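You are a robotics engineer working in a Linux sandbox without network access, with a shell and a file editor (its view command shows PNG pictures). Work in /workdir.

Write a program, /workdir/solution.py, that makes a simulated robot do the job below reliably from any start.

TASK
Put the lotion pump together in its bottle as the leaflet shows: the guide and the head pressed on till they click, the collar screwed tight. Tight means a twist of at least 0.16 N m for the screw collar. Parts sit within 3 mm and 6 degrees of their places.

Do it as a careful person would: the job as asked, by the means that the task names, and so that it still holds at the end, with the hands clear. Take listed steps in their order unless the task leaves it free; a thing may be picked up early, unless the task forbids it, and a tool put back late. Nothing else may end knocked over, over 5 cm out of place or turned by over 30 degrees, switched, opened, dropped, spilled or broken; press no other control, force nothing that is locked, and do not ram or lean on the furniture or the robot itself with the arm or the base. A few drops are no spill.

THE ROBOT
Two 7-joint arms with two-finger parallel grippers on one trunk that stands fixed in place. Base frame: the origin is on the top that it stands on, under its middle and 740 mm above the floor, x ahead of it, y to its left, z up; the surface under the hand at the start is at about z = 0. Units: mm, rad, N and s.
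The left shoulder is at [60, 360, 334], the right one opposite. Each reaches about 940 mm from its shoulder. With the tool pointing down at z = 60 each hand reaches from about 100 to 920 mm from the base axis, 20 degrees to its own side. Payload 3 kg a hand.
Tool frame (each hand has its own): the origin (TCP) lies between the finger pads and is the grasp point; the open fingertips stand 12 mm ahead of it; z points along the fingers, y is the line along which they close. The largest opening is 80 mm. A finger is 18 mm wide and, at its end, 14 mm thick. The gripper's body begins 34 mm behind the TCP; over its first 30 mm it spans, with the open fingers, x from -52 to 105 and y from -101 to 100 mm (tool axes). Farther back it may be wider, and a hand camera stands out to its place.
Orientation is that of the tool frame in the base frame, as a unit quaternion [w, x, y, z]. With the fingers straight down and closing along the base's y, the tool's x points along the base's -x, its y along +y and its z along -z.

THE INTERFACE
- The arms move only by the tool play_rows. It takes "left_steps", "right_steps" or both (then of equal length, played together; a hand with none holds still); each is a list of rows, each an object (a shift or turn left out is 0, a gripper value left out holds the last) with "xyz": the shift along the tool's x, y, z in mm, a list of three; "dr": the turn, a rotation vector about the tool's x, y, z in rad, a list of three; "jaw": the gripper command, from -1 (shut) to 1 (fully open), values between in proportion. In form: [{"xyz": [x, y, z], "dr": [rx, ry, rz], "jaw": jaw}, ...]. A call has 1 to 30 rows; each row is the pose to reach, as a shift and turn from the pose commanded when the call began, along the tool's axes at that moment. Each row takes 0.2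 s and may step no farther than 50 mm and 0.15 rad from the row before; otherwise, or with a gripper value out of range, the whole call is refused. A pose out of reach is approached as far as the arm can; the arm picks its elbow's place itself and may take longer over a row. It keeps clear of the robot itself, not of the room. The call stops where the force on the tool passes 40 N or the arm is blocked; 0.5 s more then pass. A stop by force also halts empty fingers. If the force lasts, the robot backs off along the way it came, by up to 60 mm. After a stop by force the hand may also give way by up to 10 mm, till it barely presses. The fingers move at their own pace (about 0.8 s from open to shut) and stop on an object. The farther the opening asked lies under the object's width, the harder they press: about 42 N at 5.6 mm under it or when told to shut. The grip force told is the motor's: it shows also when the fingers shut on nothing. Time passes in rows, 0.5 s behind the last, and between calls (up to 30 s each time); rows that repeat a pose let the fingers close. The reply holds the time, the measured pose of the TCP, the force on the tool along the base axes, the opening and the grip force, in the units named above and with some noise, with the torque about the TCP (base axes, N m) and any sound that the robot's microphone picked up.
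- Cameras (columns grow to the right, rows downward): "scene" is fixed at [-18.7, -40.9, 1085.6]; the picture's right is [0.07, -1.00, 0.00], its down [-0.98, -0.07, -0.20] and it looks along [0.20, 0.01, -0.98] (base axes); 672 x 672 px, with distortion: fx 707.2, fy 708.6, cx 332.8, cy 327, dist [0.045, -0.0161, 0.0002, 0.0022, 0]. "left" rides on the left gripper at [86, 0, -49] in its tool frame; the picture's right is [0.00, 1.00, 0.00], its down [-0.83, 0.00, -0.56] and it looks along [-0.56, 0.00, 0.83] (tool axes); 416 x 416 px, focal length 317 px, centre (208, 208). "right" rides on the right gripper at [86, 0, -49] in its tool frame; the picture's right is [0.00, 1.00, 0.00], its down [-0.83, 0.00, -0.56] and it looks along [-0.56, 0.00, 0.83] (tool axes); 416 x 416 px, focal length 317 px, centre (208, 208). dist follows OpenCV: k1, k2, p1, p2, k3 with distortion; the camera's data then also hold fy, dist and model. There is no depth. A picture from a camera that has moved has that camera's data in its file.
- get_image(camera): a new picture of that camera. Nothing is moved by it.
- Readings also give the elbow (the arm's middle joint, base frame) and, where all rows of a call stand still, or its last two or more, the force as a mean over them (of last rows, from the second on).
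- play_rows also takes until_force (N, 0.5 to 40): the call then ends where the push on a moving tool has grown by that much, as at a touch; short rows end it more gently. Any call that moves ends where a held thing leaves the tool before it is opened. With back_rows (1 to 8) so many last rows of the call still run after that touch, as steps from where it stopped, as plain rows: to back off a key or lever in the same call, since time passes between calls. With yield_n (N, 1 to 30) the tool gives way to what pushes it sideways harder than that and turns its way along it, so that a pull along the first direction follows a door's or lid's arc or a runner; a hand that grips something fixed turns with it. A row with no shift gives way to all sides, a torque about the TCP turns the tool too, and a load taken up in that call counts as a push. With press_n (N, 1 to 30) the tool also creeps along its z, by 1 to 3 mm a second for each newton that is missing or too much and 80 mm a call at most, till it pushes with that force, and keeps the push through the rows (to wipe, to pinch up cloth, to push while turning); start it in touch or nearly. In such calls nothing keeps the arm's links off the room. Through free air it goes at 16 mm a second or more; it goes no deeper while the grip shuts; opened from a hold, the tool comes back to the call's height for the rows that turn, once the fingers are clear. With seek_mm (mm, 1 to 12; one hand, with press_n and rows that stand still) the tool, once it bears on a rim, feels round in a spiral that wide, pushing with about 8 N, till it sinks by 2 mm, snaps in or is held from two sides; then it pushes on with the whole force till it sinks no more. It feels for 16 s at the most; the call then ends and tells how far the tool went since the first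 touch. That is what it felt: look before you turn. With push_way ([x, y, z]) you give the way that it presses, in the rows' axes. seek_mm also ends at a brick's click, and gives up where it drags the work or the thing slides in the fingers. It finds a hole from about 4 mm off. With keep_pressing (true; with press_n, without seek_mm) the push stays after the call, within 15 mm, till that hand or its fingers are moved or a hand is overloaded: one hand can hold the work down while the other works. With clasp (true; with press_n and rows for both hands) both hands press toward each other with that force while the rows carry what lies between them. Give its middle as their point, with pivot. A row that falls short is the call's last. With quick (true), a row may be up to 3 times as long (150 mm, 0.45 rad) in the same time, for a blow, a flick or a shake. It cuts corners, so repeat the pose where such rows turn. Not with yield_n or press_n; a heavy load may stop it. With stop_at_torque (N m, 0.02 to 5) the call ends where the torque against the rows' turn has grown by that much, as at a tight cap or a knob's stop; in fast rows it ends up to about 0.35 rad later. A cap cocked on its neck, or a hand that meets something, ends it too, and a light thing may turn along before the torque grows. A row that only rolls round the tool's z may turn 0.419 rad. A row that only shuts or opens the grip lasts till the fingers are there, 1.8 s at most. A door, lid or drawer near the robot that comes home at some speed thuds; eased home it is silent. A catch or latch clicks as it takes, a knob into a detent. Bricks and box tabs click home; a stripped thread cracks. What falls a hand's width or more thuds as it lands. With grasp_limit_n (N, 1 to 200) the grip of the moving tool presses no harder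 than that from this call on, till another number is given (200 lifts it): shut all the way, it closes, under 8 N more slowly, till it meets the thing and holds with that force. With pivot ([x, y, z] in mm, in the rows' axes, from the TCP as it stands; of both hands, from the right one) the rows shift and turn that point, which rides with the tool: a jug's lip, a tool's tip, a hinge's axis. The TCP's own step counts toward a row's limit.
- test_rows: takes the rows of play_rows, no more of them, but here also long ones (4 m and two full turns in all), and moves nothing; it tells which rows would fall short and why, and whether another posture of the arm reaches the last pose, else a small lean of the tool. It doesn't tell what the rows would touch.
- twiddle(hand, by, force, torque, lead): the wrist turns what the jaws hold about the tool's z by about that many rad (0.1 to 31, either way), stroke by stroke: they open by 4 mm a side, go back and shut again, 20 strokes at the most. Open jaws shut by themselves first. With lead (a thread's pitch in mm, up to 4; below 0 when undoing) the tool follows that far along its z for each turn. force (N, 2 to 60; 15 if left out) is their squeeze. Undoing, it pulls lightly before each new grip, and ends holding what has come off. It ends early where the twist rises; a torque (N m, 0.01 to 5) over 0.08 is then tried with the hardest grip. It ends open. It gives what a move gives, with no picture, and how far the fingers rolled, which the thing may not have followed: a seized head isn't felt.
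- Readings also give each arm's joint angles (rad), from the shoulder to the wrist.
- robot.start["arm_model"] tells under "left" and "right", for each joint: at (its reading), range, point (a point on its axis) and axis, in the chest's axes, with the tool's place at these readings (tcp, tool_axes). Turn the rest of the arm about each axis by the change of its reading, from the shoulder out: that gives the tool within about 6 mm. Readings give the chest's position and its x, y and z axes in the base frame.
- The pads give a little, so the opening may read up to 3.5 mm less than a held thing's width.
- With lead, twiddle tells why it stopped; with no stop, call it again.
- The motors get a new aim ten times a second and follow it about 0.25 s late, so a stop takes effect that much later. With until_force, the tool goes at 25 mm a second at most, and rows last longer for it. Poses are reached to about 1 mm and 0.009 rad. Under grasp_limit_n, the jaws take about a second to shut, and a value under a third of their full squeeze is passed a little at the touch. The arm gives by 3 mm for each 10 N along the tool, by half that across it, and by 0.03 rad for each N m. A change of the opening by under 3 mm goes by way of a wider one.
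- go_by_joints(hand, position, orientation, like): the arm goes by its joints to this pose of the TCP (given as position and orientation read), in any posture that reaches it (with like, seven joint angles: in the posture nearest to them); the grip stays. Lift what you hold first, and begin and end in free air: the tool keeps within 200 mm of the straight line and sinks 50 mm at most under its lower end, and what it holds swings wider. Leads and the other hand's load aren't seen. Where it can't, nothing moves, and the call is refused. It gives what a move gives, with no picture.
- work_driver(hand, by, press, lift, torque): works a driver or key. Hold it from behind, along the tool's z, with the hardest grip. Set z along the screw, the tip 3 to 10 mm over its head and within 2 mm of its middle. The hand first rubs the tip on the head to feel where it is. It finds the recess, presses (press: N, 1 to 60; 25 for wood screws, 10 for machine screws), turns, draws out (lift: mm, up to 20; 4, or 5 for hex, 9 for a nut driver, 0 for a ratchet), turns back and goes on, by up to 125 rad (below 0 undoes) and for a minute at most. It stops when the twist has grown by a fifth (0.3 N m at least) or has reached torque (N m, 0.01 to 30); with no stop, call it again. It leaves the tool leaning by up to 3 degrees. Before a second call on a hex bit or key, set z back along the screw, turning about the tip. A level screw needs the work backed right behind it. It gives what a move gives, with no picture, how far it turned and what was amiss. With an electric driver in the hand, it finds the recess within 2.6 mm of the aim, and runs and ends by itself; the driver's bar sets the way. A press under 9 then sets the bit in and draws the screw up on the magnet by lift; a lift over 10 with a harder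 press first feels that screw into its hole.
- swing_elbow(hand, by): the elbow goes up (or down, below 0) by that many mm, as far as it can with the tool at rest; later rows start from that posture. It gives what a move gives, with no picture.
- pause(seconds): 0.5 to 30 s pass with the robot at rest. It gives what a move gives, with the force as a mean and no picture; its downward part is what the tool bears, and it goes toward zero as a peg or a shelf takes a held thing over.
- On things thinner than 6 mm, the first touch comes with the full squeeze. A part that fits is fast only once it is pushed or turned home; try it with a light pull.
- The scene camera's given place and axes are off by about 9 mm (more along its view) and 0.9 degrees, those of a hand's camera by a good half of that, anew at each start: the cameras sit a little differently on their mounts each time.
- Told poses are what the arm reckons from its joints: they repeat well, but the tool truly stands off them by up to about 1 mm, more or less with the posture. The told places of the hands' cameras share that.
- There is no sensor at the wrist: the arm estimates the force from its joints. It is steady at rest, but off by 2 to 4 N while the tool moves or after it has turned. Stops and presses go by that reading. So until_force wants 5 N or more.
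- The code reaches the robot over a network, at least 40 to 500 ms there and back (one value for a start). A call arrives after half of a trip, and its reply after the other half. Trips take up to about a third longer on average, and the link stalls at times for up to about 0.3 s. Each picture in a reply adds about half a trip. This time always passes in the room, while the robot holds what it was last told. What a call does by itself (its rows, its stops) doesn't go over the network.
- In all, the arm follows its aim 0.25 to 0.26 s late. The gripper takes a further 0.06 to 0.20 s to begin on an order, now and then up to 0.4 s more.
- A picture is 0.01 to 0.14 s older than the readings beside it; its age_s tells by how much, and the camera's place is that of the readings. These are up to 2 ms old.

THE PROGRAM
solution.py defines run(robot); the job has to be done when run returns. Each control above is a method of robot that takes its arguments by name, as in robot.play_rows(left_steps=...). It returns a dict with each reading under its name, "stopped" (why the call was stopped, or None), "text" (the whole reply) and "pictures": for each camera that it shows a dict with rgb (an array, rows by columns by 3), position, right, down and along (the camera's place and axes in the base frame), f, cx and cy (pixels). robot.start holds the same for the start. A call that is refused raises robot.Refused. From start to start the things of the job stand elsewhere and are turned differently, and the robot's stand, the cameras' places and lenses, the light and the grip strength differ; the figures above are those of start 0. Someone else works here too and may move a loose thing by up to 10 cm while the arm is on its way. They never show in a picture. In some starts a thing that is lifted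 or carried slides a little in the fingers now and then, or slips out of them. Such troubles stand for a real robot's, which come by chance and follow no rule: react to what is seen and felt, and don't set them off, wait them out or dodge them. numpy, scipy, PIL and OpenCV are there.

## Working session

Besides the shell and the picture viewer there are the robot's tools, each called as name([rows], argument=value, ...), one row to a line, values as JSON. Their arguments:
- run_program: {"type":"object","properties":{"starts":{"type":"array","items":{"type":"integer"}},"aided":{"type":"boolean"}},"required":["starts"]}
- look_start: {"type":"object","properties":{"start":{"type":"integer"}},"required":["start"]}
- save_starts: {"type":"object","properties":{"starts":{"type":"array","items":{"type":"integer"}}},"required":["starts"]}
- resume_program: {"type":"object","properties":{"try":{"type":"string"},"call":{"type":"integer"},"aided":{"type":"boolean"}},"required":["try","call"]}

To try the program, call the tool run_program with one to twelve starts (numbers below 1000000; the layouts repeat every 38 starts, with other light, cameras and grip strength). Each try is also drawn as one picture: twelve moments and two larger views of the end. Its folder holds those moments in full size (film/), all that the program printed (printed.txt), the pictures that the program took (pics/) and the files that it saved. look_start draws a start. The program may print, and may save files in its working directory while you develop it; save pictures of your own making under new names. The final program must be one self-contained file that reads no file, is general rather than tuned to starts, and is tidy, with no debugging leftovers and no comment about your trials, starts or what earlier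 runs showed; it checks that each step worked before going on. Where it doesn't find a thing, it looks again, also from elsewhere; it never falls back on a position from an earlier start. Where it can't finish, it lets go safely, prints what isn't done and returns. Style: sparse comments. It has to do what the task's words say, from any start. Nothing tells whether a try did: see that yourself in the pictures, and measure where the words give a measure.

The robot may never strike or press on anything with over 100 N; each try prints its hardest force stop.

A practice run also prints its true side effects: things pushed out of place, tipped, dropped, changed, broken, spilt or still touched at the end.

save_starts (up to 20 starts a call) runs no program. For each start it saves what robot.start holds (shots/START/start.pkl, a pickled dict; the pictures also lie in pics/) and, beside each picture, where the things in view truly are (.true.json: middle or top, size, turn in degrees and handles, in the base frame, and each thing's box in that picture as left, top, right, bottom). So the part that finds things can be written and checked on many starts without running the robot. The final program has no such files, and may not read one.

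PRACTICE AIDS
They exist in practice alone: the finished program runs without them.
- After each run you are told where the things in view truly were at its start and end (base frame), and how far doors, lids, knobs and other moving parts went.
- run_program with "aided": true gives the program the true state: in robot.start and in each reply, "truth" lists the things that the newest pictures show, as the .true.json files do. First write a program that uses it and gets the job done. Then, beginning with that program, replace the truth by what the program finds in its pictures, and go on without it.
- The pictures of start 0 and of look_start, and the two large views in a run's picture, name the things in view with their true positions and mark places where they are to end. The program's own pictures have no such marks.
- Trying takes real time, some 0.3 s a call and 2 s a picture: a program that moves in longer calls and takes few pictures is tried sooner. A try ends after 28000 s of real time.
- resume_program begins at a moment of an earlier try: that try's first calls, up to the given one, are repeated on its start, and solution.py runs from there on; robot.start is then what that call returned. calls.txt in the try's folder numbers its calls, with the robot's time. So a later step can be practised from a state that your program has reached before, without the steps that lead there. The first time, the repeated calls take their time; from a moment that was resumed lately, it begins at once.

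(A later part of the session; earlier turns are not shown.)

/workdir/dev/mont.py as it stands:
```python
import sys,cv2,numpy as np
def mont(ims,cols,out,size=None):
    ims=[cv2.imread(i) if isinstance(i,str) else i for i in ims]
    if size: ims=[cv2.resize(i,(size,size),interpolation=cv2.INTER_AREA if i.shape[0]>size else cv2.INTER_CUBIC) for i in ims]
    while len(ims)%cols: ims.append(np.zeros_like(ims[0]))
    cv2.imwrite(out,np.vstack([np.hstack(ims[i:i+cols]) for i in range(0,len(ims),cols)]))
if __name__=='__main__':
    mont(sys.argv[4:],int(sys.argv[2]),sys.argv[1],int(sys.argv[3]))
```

View /workdir/view/a.jpg

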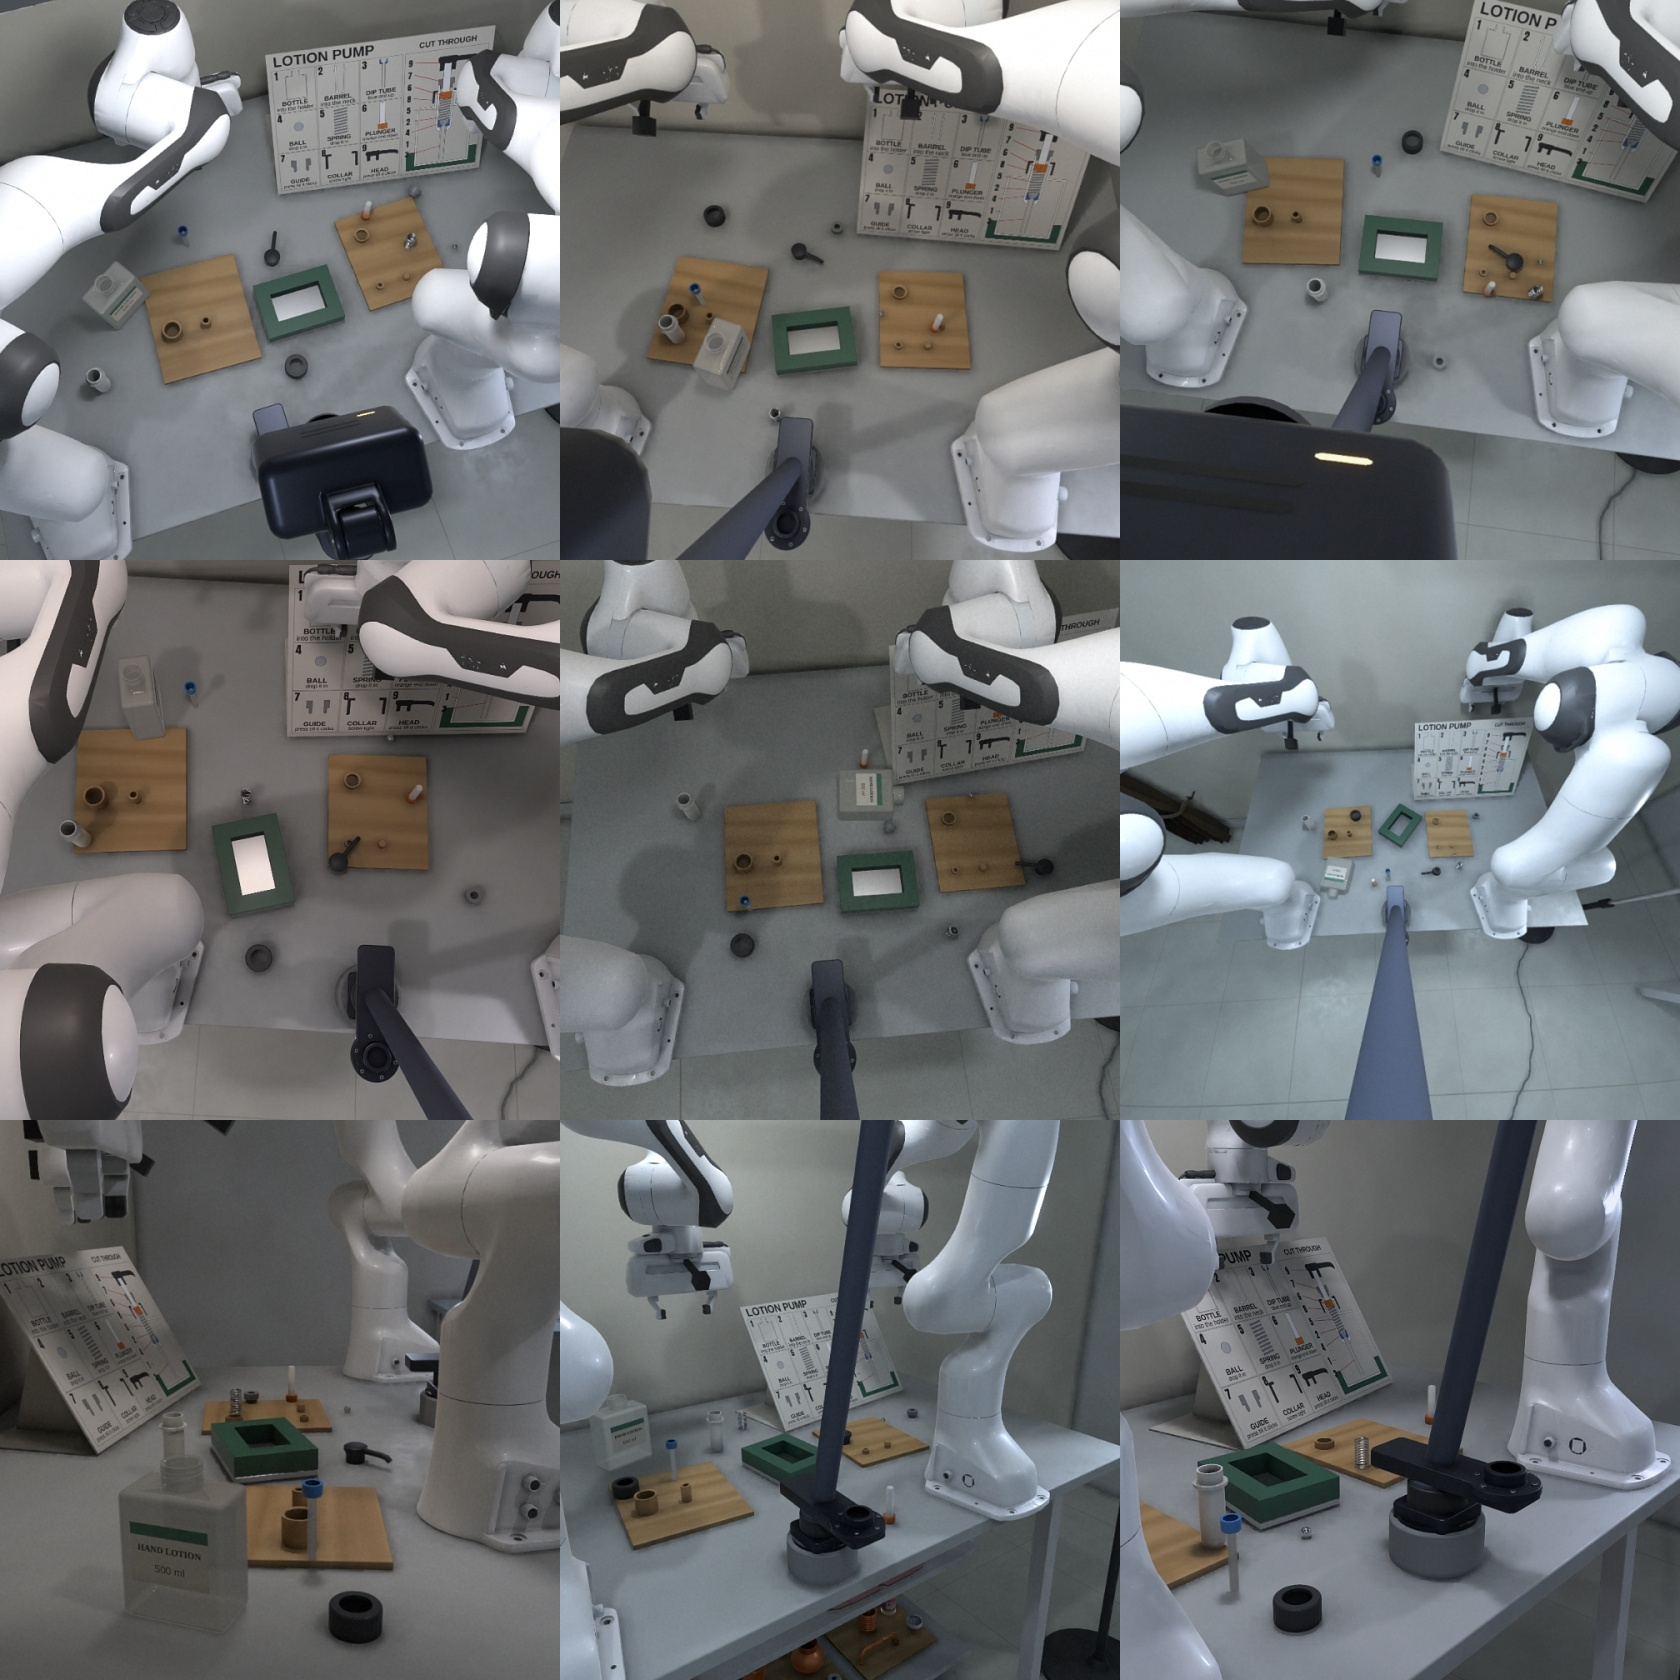

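```bash
cd /workdir; which gcc g++ cc clang; python3 -V; python3 -c "
import pkgutil;print(sorted(m.name for m in pkgutil.iter_modules() if 'site-packages' in str(m.module_finder.path) or 'dist-packages' in str(m.module_finder.path)))"; lscpu | egrep 'Model name|Flags' | cut -c1-1500; df -h . | tail -1
cat > dev/base.py <<'E'
import numpy as np, cv2, pickle, time
from scipy.spatial.transform import Rotation as Rot

def qmat(q):
    return Rot.from_quat([q[1], q[2], q[3], q[0]]).as_matrix()
def rv(v):
    return Rot.from_rotvec(v).as_matrix()
DOWN = np.diag([-1.0, 1, -1])
def down(yaw):
    return rv([0, 0, yaw]) @ DOWN
CAM_P = np.array([86., 0, -49])
CAM_A = np.array([-0.5631, 0, 0.8264])
class Arm:
    def __init__(s, robot, name):
        s.r, s.n = robot, name
        s.last = robot.start
        s.sync()
    def sync(s):
        s.p = np.array(s.last[s.n + '_position']); s.R = qmat(s.last[s.n + '_orientation'])
    def move(s, p=None, R=None, jaw=None, step=45, hold=0, **kw):
        p = s.p if p is None else np.array(p, float); R = s.R if R is None else R
        while True:
            d = s.R.T @ (p - s.p); w = Rot.from_matrix(s.R.T @ R).as_rotvec()
            n = int(max(1, np.ceil(np.linalg.norm(d) / step), np.ceil(np.linalg.norm(w) / 0.14)))
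            m = min(n, 30 - hold)
            rows = [dict(xyz=list(map(float, d * k / n)), dr=list(map(float, w * k / n))) for k in range(1, m + 1)]
            rows += [dict(rows[-1]) for _ in range(hold)]
            if jaw is not None:
                for r in rows: r['jaw'] = jaw / 40 - 1
            s.last = s.r.play_rows(**{s.n + '_steps': rows}, **kw)
            s.p = s.p + s.R @ d * m / n; s.R = s.R @ rv(w * m / n)
            if s.last['stopped']:
                print('STOP', s.last['stopped']); s.sync(); return s.last
            if m == n: return s.last
    def look(s, target, dist, R):
        s.move(np.array(target) - R @ (CAM_P + CAM_A * dist), R)
        return s.r.get_image(camera=s.n)
E
cat dev/base.py - > solution.py <<'E'
def run(robot):
    L, R = Arm(robot, 'left'), Arm(robot, 'right')
    t=time.time()
    o = R.move([400,-275,380])
    print(time.time()-t, {k:v for k,v in o.items() if k!='pictures'}, list(o['pictures']))
    Rr = rv([0,0,np.radians(5)])@rv([0,-0.35,0])@DOWN
    t=time.time()
    o = R.look([552,-275,133], 340, Rr)
    print(time.time()-t, {k:v for k,v in o.items() if k!='pictures'}, list(o['pictures']))
    R.look([590,-410,175], 150, Rr)
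    R.look([550,-410,115], 150, Rr)
    R.look([510,-415,65], 150, rv([0,0,np.radians(5)])@rv([0,-0.1,0])@DOWN)
    R.move([380,-300,300], DOWN)
    R.look([280,-220,0], 380, down(0))
    L.look([250,200,0], 400, down(0))
    L.look([250,200,0], 400, rv([0,0.6,0])@down(0))
    robot.get_image(camera='scene')
E
```

```text
Python 3.13.15
['OpenGL', 'PIL', 'absl', 'etils', 'fsspec', 'glfw', 'importlib_resources', 'mujoco', 'numpy', 'scipy', 'typing_extensions', 'zipp']
/dev/vda        252G  1.5G   80G   2% /which: no gcc in (/usr/local/sbin:/usr/local/bin:/usr/sbin:/usr/bin:/sbin:/bin)
which: no g++ in (/usr/local/sbin:/usr/local/bin:/usr/sbin:/usr/bin:/sbin:/bin)
which: no cc in (/usr/local/sbin:/usr/local/bin:/usr/sbin:/usr/bin:/sbin:/bin)
which: no clang in (/usr/local/sbin:/usr/local/bin:/usr/sbin:/usr/bin:/sbin:/bin)
bash: lscpu: command not found
```

run_program(starts=[0], aided=true)

```text
start 0: the program ran to its end; ended at 19 s after 17 calls; force stops 0; side effects: none; picture: runs/004_start0/film.png
truly, at the start (base frame, mm): bottle holder middle [309.0, -31.0, 19.0], turned -40.0 degrees; oblong lotion bottle middle [301.0, 110.0, 76.0], turned -169.0 degrees; pump barrel middle [182.0, 214.0, 52.0], turned 93.0 degrees; dip tube middle [311.0, 345.0, 38.0], turned 99.0 degrees; steel valve ball middle [136.0, 48.0, 6.0], turned 30.0 degrees; pump spring middle [207.0, -281.0, 29.0], turned 167.0 degrees; pump plunger middle [151.0, -223.0, 31.0], turned -21.0 degrees; stem guide middle [388.0, -299.0, 18.0], turned 179.0 degrees; screw collar middle [528.0, 164.0, 11.0], turned -147.0 degrees; pump head middle [312.0, -235.0, 21.0], turned -34.0 degrees; lotion pump leaflet middle [552.0, -275.0, 133.0], turned -85.0 degrees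; small pump parts board middle [295.0, -220.0, 11.0], turned -90.0 degrees
truly, at the end (base frame, mm): bottle holder middle [309.0, -31.0, 19.0], turned -40.0 degrees; oblong lotion bottle middle [301.0, 110.0, 76.0], turned -169.0 degrees; pump barrel middle [182.0, 214.0, 52.0], turned 93.0 degrees; dip tube middle [311.0, 345.0, 38.0], turned 99.0 degrees; steel valve ball middle [136.0, 48.0, 6.0], turned 30.0 degrees; pump spring middle [207.0, -281.0, 29.0], turned 167.0 degrees; pump plunger middle [151.0, -223.0, 31.0], turned -21.0 degrees; stem guide middle [388.0, -299.0, 18.0], turned 179.0 degrees; screw collar middle [528.0, 164.0, 11.0], turned -147.0 degrees; pump head middle [312.0, -235.0, 21.0], turned -34.0 degrees; small pump parts board middle [295.0, -220.0, 11.0], turned -90.0 degrees; large pump parts board middle [291.0, 193.0, 20.0], turned -88.0 degrees; lotion pump leaflet middle [552.0, -275.0, 133.0], turned -85.0 degrees
0]}, {'name': 'stem guide', 'centre': [388.0, -299.0, 18.0], 'size': [26.0, 26.0, 18.0], 'yaw': 179.0, 'tilt': 0, 'foot_top_z': [9.0, 27.0]}, {'name': 'screw collar', 'centre': [528.0, 164.0, 11.0], 'size': [43.0, 42.0, 22.0], 'yaw': -147.0, 'tilt': 0, 'foot_top_z': [0.0, 22.0]}, {'name': 'pump head', 'centre': [312.0, -235.0, 21.0], 'size': [73.0, 32.0, 24.0], 'yaw': -34.0, 'tilt': 0, 'foot_top_z': [9.0, 33.0]}, {'name': 'lotion pump leaflet', 'centre': [552.0, -275.0, 133.0], 'size': [420.0, 193.0, 265.0], 'yaw': -85.0, 'tilt': 0, 'foot_top_z': [0.0, 265.0]}, {'name': 'small pump parts board', 'centre': [295.0, -220.0, 11.0], 'size': [170.0, 200.0, 22.0], 'yaw': -90.0, 'tilt': 0, 'foot_top_z': [0.0, 22.0]}]} []
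1.0551130771636963 {'stopped': None, 'text': 'taken', 'taken': '', 'truth': [{'name': 'bottle holder', 'centre': [309.0, -31.0, 19.0], 'size': [150.0, 110.0, 38.0], 'yaw': -40.0, 'tilt': 0, 'foot_top_z': [0.0, 38.0]}, {'name': 'oblong lotion bottle', 'centre': [301.0, 110.0, 76.0], 'size': [95.0, 54.0, 134.0], 'yaw': -169.0, 'tilt': 0, 'foot_top_z': [9.0, 143.0]}, {'name': 'pump barrel', 'centre': [182.0, 214.0, 52.0], 'size': [35.0, 35.0, 86.0], 'yaw': 93.0, 'tilt': 0, 'foot_top_z': [9.0, 95.0]}, {'name': 'dip tube', 'centre': [311.0, 345.0, 38.0], 'size': [20.0, 20.0, 76.0], 'yaw': 99.0, 'tilt': 0, 'foot_top_z': [0.0, 76.0]}, {'name': 'steel valve ball', 'centre': [136.0, 48.0, 6.0], 'size': [12.0, 12.0, 12.0], 'yaw': 30.0, 'tilt': 0, 'foot_top_z': [0.0, 12.0]}, {'name': 'pump spring', 'centre': [207.0, -281.0, 29.0], 'size': [19.0, 19.0, 40.0], 'yaw': 167.0, 'tilt': 0, 'foot_top_z': [9.0, 49.0]}, {'name': 'pump plunger', 'centre': [151.0, -223.0, 31.0], 'size': [20.0, 20.0, 62.0], 'yaw': -21.0, 'tilt': 0, 'foot_top_z': [0.0, 62.0]}, {'name': 'stem guide', 'centre': [388.0, -299.0, 18.0], 'size': [26.0, 26.0, 18.0], 'yaw': 179.0, 'tilt': 0, 'foot_top_z': [9.0, 27.0]}, {'name': 'screw collar', 'centre': [528.0, 164.0, 11.0], 'size': [43.0, 42.0, 22.0], 'yaw': -147.0, 'tilt': 0, 'foot_top_z': [0.0, 22.0]}, {'name': 'pump head', 'centre': [312.0, -235.0, 21.0], 'size': [73.0, 32.0, 24.0], 'yaw': -34.0, 'tilt': 0, 'foot_top_z': [9.0, 33.0]}, {'name': 'lotion pump leaflet', 'centre': [552.0, -275.0, 133.0], 'size': [420.0, 193.0, 265.0], 'yaw': -85.0, 'tilt': 0, 'foot_top_z': [0.0, 265.0]}, {'name': 'small pump parts board', 'centre': [295.0, -220.0, 11.0], 'size': [170.0, 200.0, 22.0], 'yaw': -90.0, 'tilt': 0, 'foot_top_z': [0.0, 22.0]}]} ['right']
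```

View /workdir/view/a.jpg

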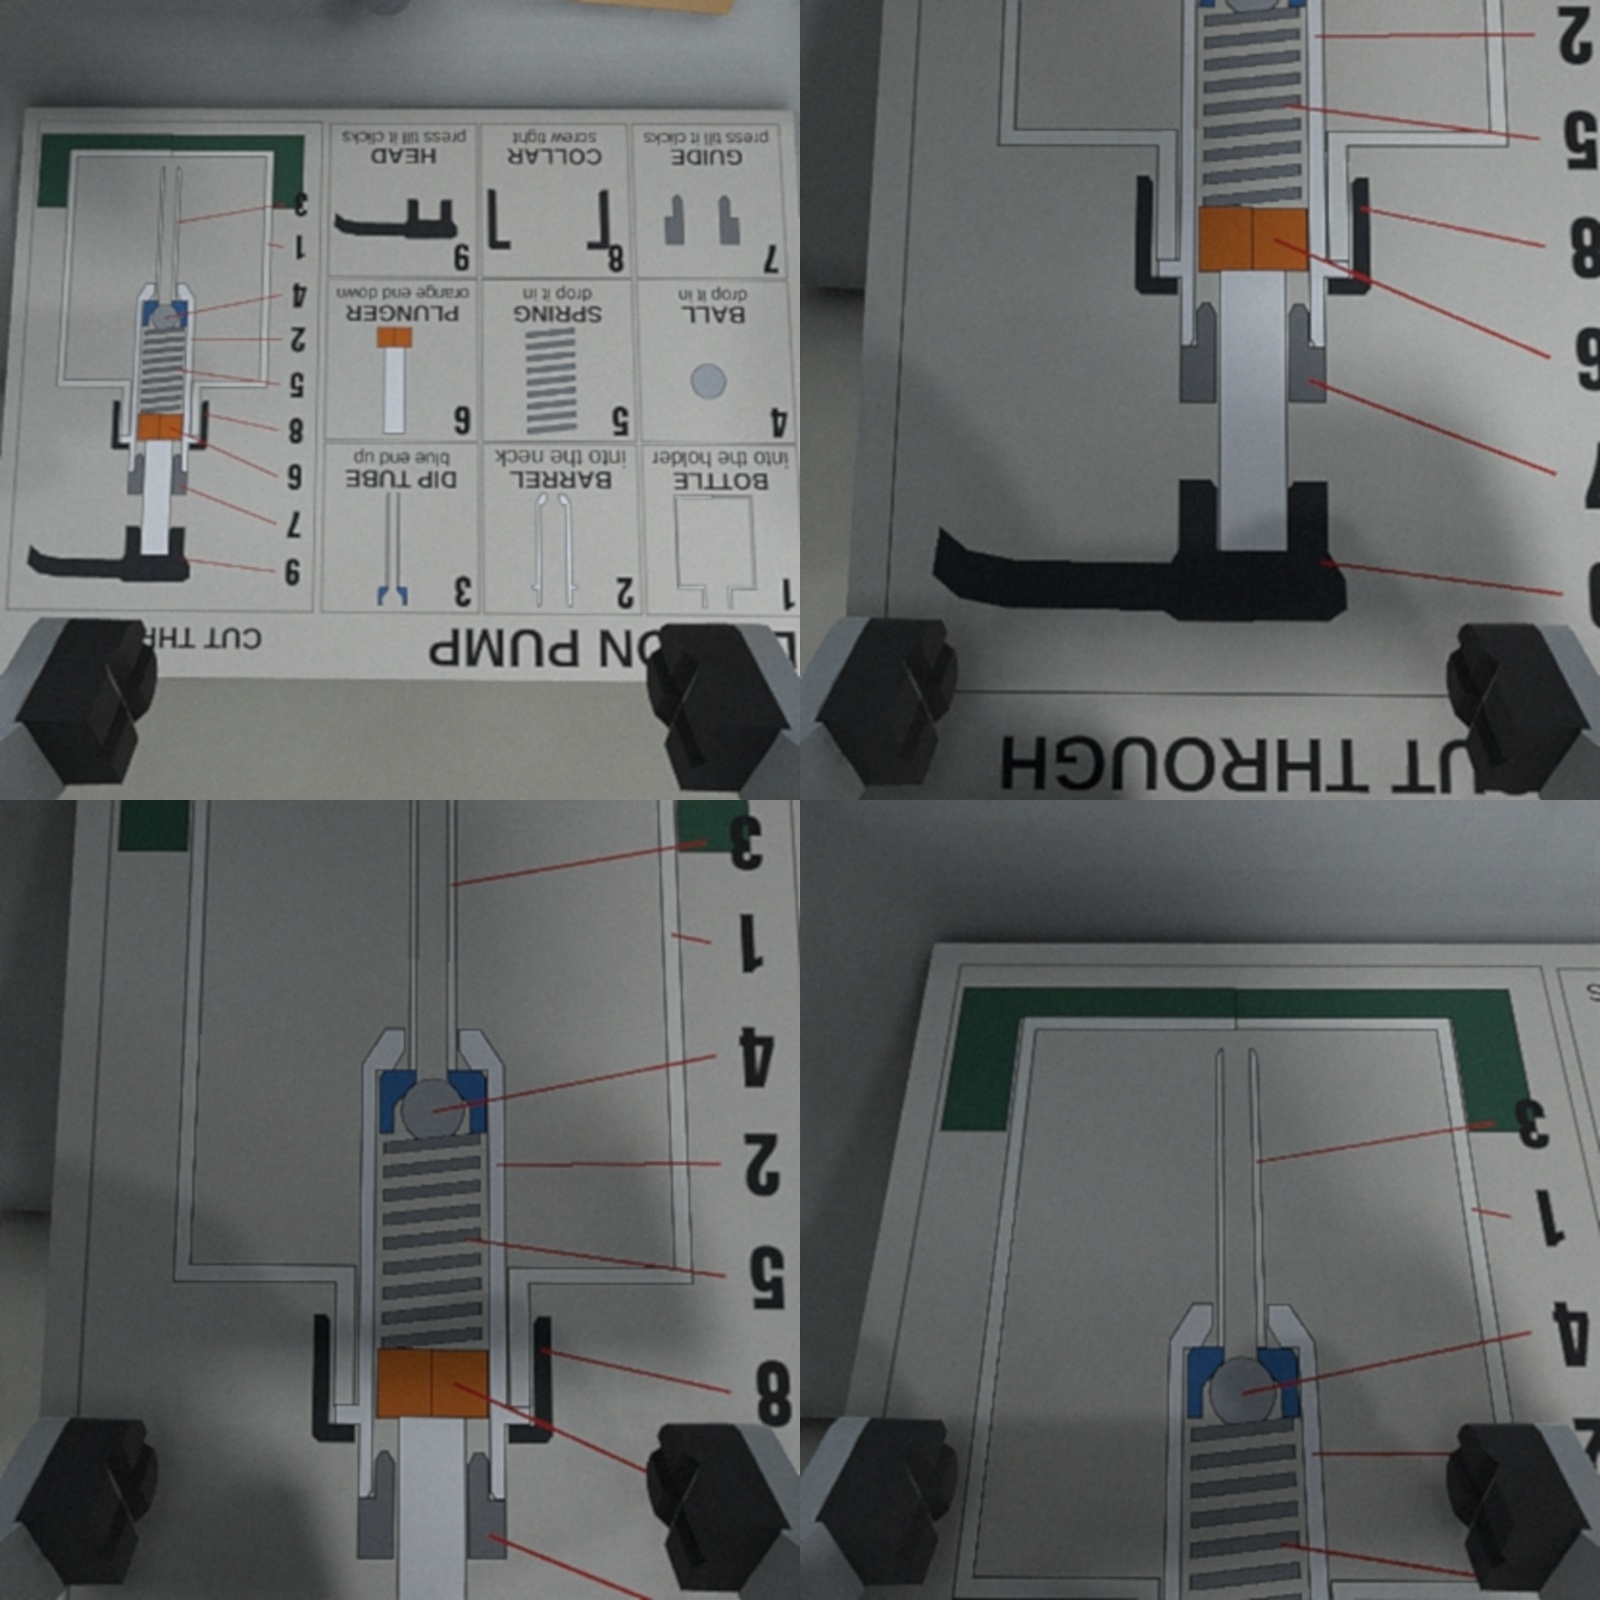

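```bash
cd /workdir; cat > dev/rect.py <<'E'
import json,cv2,numpy as np
from scipy.optimize import least_squares
d='runs/004_start0/pics/'
def load(n):
    c=json.load(open(d+n+'.json')); return cv2.imread(d+n+'.png'),np.array(c['position']),np.array([c['right'],c['down'],c['along']]),c['f']
V=[load(n+'_right') for n in ['003','006','008','010']]
yaw=np.radians(5);t=np.radians(62)
u=np.array([np.sin(yaw),-np.cos(yaw),0]); f=np.array([np.cos(yaw),np.sin(yaw),0]); v=f*np.cos(t)+np.array([0,0,np.sin(t)])
o=np.array([552,-275,0])-f*96.5
S=6
outs=[]
for (im,p,R,F),(v0,v1) in zip(V[1:],[(260,130),(220,70),(130,0)]):
    a,b=np.meshgrid(np.arange(60,210,1/S),np.arange(v0,v0-150,-1/S))
    X=o+a[...,None]*u+b[...,None]*v
    c=(X-p)@R.T
    outs.append(cv2.remap(im,(c[...,0]/c[...,2]*F+207.5).astype('f4'),(c[...,1]/c[...,2]*F+207.5).astype('f4'),cv2.INTER_CUBIC))
cv2.imwrite('view/a.jpg',cv2.convertScaleAbs(np.hstack([outs[0][:,200:],outs[1][:,100:750],outs[2][:,50:800]]),alpha=1.7))
E
python3 dev/rect.py; for g in osmesa egl; do MUJOCO_GL=$g python3 -c "
import mujoco,time
m=mujoco.MjModel.from_xml_string('<mujoco><worldbody><light pos=\"0 0 1\"/><geom size=\".1\"/></worldbody></mujoco>')
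r=mujoco.Renderer(m,416,416);d=mujoco.MjData(m);mujoco.mj_forward(m,d);r.update_scene(d);r.render();t=time.time();print(r.render().mean(),time.time()-t,mujoco.__version__)" 2>&1 | tail -1; done
python3 -c "
import numpy as np,time
a=np.random.rand(4000,1000).astype('f4');b=np.random.rand(1000,1000).astype('f4');a@b;t=time.time();[a@b for _ in range(10)];print(80/(time.time()-t),'GFLOPS')"
```

```text
AttributeError: 'NoneType' object has no attribute 'glGetError'
AttributeError: 'NoneType' object has no attribute 'eglQueryString'
306.17927782259096 GFLOPS
```

View /workdir/view/a.jpg

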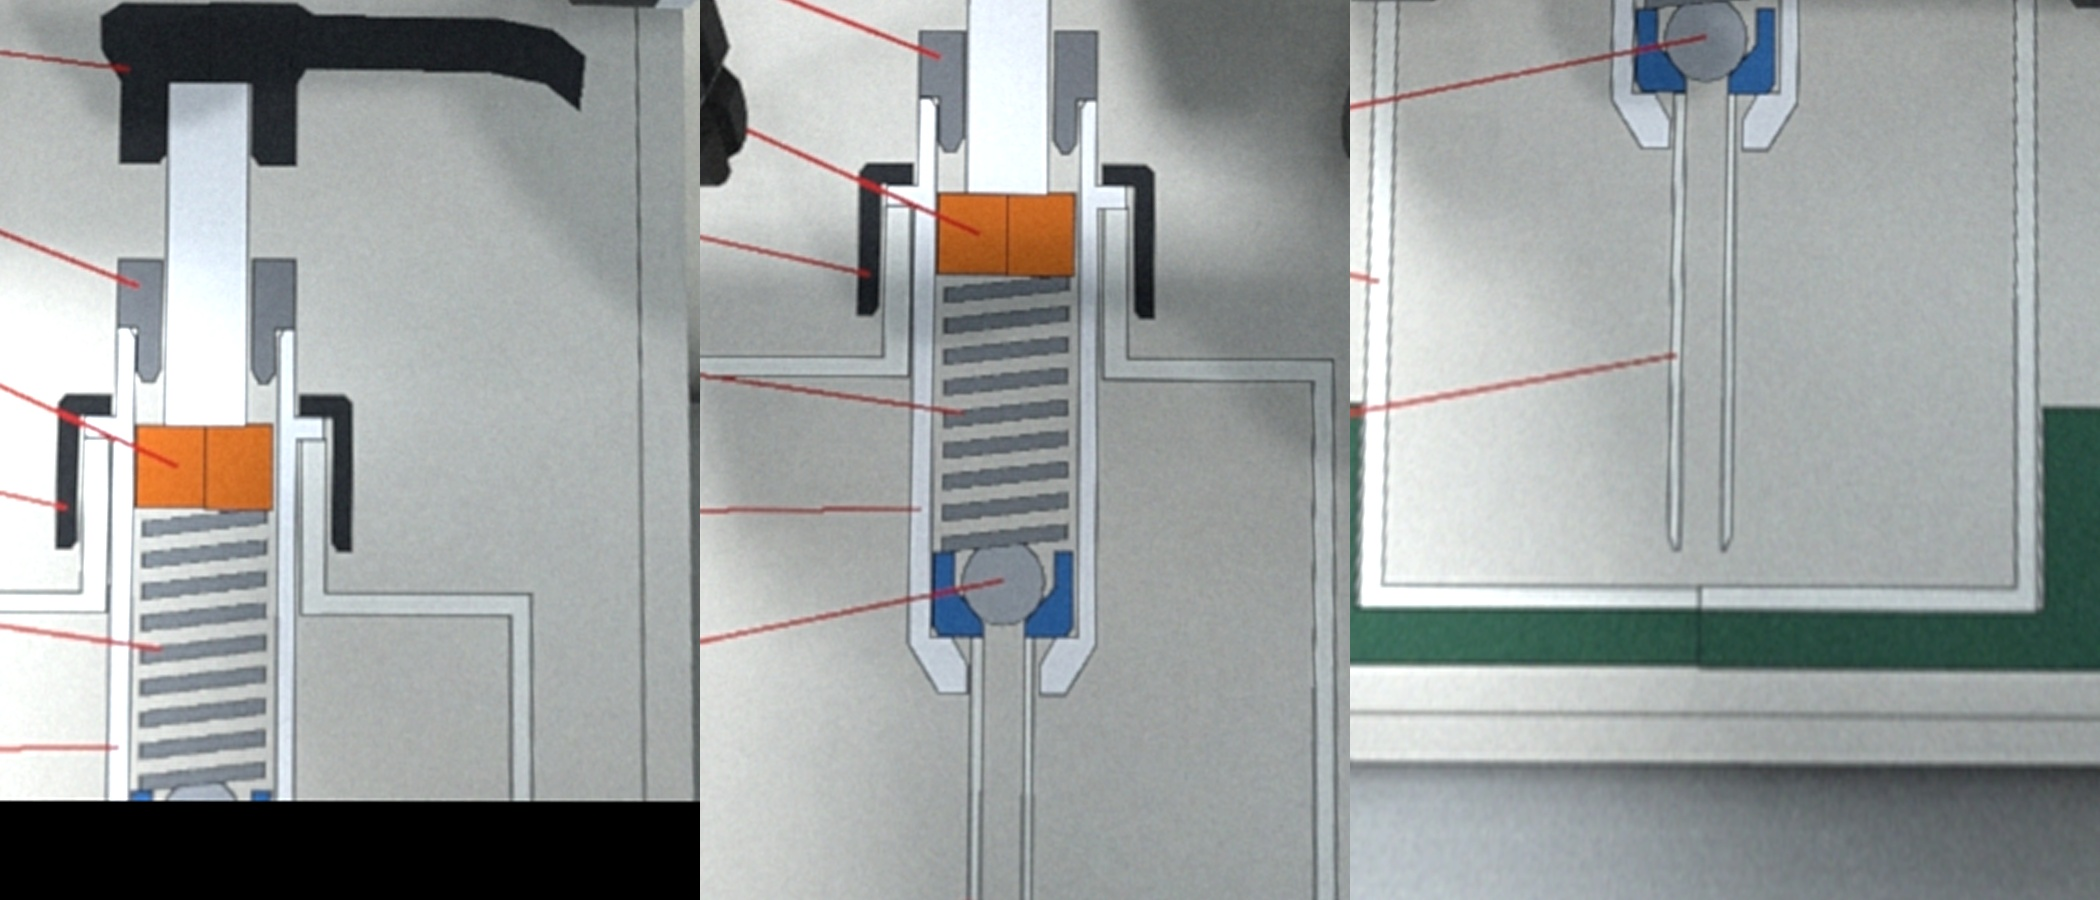

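```bash
cd /workdir; cat dev/base.py - > solution.py <<'E'
def run(robot):
    L, R = Arm(robot, 'left'), Arm(robot, 'right')
    T={t['name']:t for t in robot.start['truth']}
    R.move([R.p[0],R.p[1],380]); R.move([400,-360,380]); L.move([400,360,380])
    for n,a,d,yaw in [('oblong lotion bottle',L,230,0.5),('pump barrel',L,190,-1.0),('dip tube',L,170,0),('screw collar',L,130,0),('steel valve ball',L,250,-2.5),('bottle holder',R,260,0.5),('pump spring',R,160,1.5),('pump plunger',R,160,1.5),('stem guide',R,130,0),('pump head',R,130,0.5)]:
        c=np.array(T[n]['centre']); Rr=down(yaw)
        p=c-Rr@(CAM_P+CAM_A*d)
        a.move([p[0],p[1],300],Rr)
        a.look(c,d,Rr)
        print(n,a.last[a.n+'_joint angles'],a.last[a.n+'_position'],a.p)
        a.move([p[0],p[1],300],Rr)
        if n=='steel valve ball': L.move([400,360,380],DOWN)
    R.move([350,-150,330],DOWN)
    for tgt in [[200,0,20],[150,0,20],[120,0,20],[100,0,20],[50,-100,15],[0,-120,15],[60,-220,15]]:
      for yaw in [0,1.57,3.1]:
        t=time.time()
        w=[0,0,-yaw]
        o=robot.test_rows(right_steps=[dict(xyz=list(R.R.T@(np.array([tgt[0],tgt[1],z])-R.p)),dr=w) for z in (200,tgt[2])])
        print(tgt,yaw,round(time.time()-t,2),{k:v for k,v in o.items() if k not in('truth','pictures')} if tgt[0]==100 else o['text'])
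E
```

```text
(no output)
```

run_program(starts=[0], aided=true)

```text
start 0: the program ran to its end; ended at 74 s after 66 calls; force stops 0; side effects: none; picture: runs/005_start0/film.png
truly, at the start (base frame, mm): bottle holder middle [309.0, -31.0, 19.0], turned -40.0 degrees; oblong lotion bottle middle [301.0, 110.0, 76.0], turned -169.0 degrees; pump barrel middle [182.0, 214.0, 52.0], turned 93.0 degrees; dip tube middle [311.0, 345.0, 38.0], turned 99.0 degrees; steel valve ball middle [136.0, 48.0, 6.0], turned 30.0 degrees; pump spring middle [207.0, -281.0, 29.0], turned 167.0 degrees; pump plunger middle [151.0, -223.0, 31.0], turned -21.0 degrees; stem guide middle [388.0, -299.0, 18.0], turned 179.0 degrees; screw collar middle [528.0, 164.0, 11.0], turned -147.0 degrees; pump head middle [312.0, -235.0, 21.0], turned -34.0 degrees; lotion pump leaflet middle [552.0, -275.0, 133.0], turned -85.0 degrees; small pump parts board middle [295.0, -220.0, 11.0], turned -90.0 degrees
truly, at the end (base frame, mm): bottle holder middle [309.0, -31.0, 19.0], turned -40.0 degrees; oblong lotion bottle middle [301.0, 110.0, 76.0], turned -169.0 degrees; pump barrel middle [182.0, 214.0, 52.0], turned 93.0 degrees; dip tube middle [311.0, 345.0, 38.0], turned 99.0 degrees; steel valve ball middle [136.0, 48.0, 6.0], turned 30.0 degrees; pump spring middle [207.0, -281.0, 29.0], turned 167.0 degrees; pump plunger middle [151.0, -223.0, 31.0], turned -21.0 degrees; stem guide middle [388.0, -299.0, 18.0], turned 179.0 degrees; screw collar middle [528.0, 164.0, 11.0], turned -147.0 degrees; pump head middle [312.0, -235.0, 21.0], turned -34.0 degrees
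7  112.224     ]
pump plunger [1.37, -1.279, -0.33, 3.019, -0.319, 1.396, 0.003] [170.0, -180.4, 302.2] [ 150.71026042 -227.08573947  114.224     ]
stem guide [0.878, -0.675, -0.707, 2.758, -0.501, 0.993, 0.752] [403.2, -294.0, 263.9] [ 400.797 -299.      76.432]
pump head [1.045, -0.771, -0.581, 2.845, -0.463, 1.031, 0.531] [339.4, -211.0, 267.3] [ 323.23042404 -228.86479138   79.432     ]
[200, 0, 20] 0 0.6 every row is in reach
[200, 0, 20] 1.57 0.2 every row is in reach
[200, 0, 20] 3.1 0.22 every row is in reach
[150, 0, 20] 0 0.19 every row is in reach
[150, 0, 20] 1.57 0.21 every row is in reach
[150, 0, 20] 3.1 0.21 every row is in reach
[120, 0, 20] 0 0.2 every row is in reach
[120, 0, 20] 1.57 0.22 every row is in reach
[120, 0, 20] 3.1 0.23 every row is in reach
[100, 0, 20] 0 0.2 {'stopped': None, 'text': 'every row is in reach', 'every row is in reach': ''}
[100, 0, 20] 1.57 0.18 {'stopped': None, 'text': 'every row is in reach', 'every row is in reach': ''}
[100, 0, 20] 3.1 0.21 {'stopped': None, 'text': 'every row is in reach', 'every row is in reach': ''}
[50, -100, 15] 0 0.21 every row is in reach
[50, -100, 15] 1.57 0.24 every row is in reach
[50, -100, 15] 3.1 0.26 every row is in reach
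[0, -120, 15] 0 0.68 right hand would fall short: row 2 (row 2: the arm would meet the robot's body; short by 160.0 mm and 0.0 rad; another posture of the arm reaches the last pose)
[0, -120, 15] 1.57 0.83 right hand would fall short: row 2 (row 2: the arm would meet the robot's body; short by 147.0 mm and 0.0 rad; no clear posture reaches the last pose from here; it does with the tool turned by [0.209, 0.157, 0.0] rad about the base axes)
[0, -120, 15] 3.1 0.33 every row is in reach
[60, -220, 15] 0 0.66 right hand would fall short: row 2 (row 2: the arm would meet the robot's body; short by 75.0 mm and 0.0 rad; no clear posture reaches the last pose from here; it does with the tool turned by [-0.262, 0.052, 0.0] rad about the base axes)
[60, -220, 15] 1.57 0.73 right hand would fall short: row 2 (row 2: the arm would meet the robot's body; short by 81.0 mm and 0.0 rad; no clear posture reaches the last pose from here; it does with the tool turned by [-0.209, -0.157, 0.0] rad about the base axes)
[60, -220, 15] 3.1 0.96 right hand would fall short: row 2 (row 2: the arm would meet the robot's body; short by 82.0 mm and 0.0 rad; no clear posture reaches the last pose from here; it does with the tool turned by [0.262, -0.052, 0.0] rad about the base axes)
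```

```bash
cd /workdir; head -12 runs/005_start0/printed.txt;  python3 dev/mont.py view/a.jpg 4 500 $(ls runs/005_start0/pics/*.png | tail -n +4) runs/004_start0/pics/014_right.png runs/004_start0/pics/019_left.png
```

```text
oblong lotion bottle [0.267, -0.597, 0.74, 2.847, 0.536, 0.836, 1.035] [262.3, 89.5, 217.4] [262.81374998  89.13875654 217.072     ]
pump barrel [0.197, -1.56, 0.567, 3.03, 0.569, 1.656, -0.59] [180.0, 217.6, 300.6] [170.6595949 231.6616345 160.016    ]
dip tube [-0.503, -1.23, 0.595, 3.032, 0.572, 1.325, -0.29] [291.6, 349.6, 269.4] [301.273 345.    129.488]
screw collar [-1.548, -0.337, 1.833, 2.286, 0.452, 0.819, 0.129] [556.1, 207.1, 209.7] [540.797 164.     69.432]
steel valve ball [0.276, -0.913, 0.754, 2.735, 0.611, 1.23, -1.778] [212.5, 70.0, 303.6] [179.88264154  80.78131169 163.6       ]
bottle holder [0.606, -0.332, 0.433, 2.833, 0.232, 0.625, 0.326] [256.4, -59.7, 185.6] [255.98874777 -59.96017908 184.864     ]
pump spring [1.243, -1.497, -0.534, 3.032, -0.534, 1.592, -0.14] [215.2, -246.5, 300.0] [ 206.71026042 -285.08573947  112.224     ]
pump plunger [1.37, -1.279, -0.33, 3.019, -0.319, 1.396, 0.003] [170.0, -180.4, 302.2] [ 150.71026042 -227.08573947  114.224     ]
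stem guide [0.878, -0.675, -0.707, 2.758, -0.501, 0.993, 0.752] [403.2, -294.0, 263.9] [ 400.797 -299.      76.432]
pump head [1.045, -0.771, -0.581, 2.845, -0.463, 1.031, 0.531] [339.4, -211.0, 267.3] [ 323.23042404 -228.86479138   79.432     ]
[200, 0, 20] 0 0.6 every row is in reach
[200, 0, 20] 1.57 0.2 every row is in reach
```

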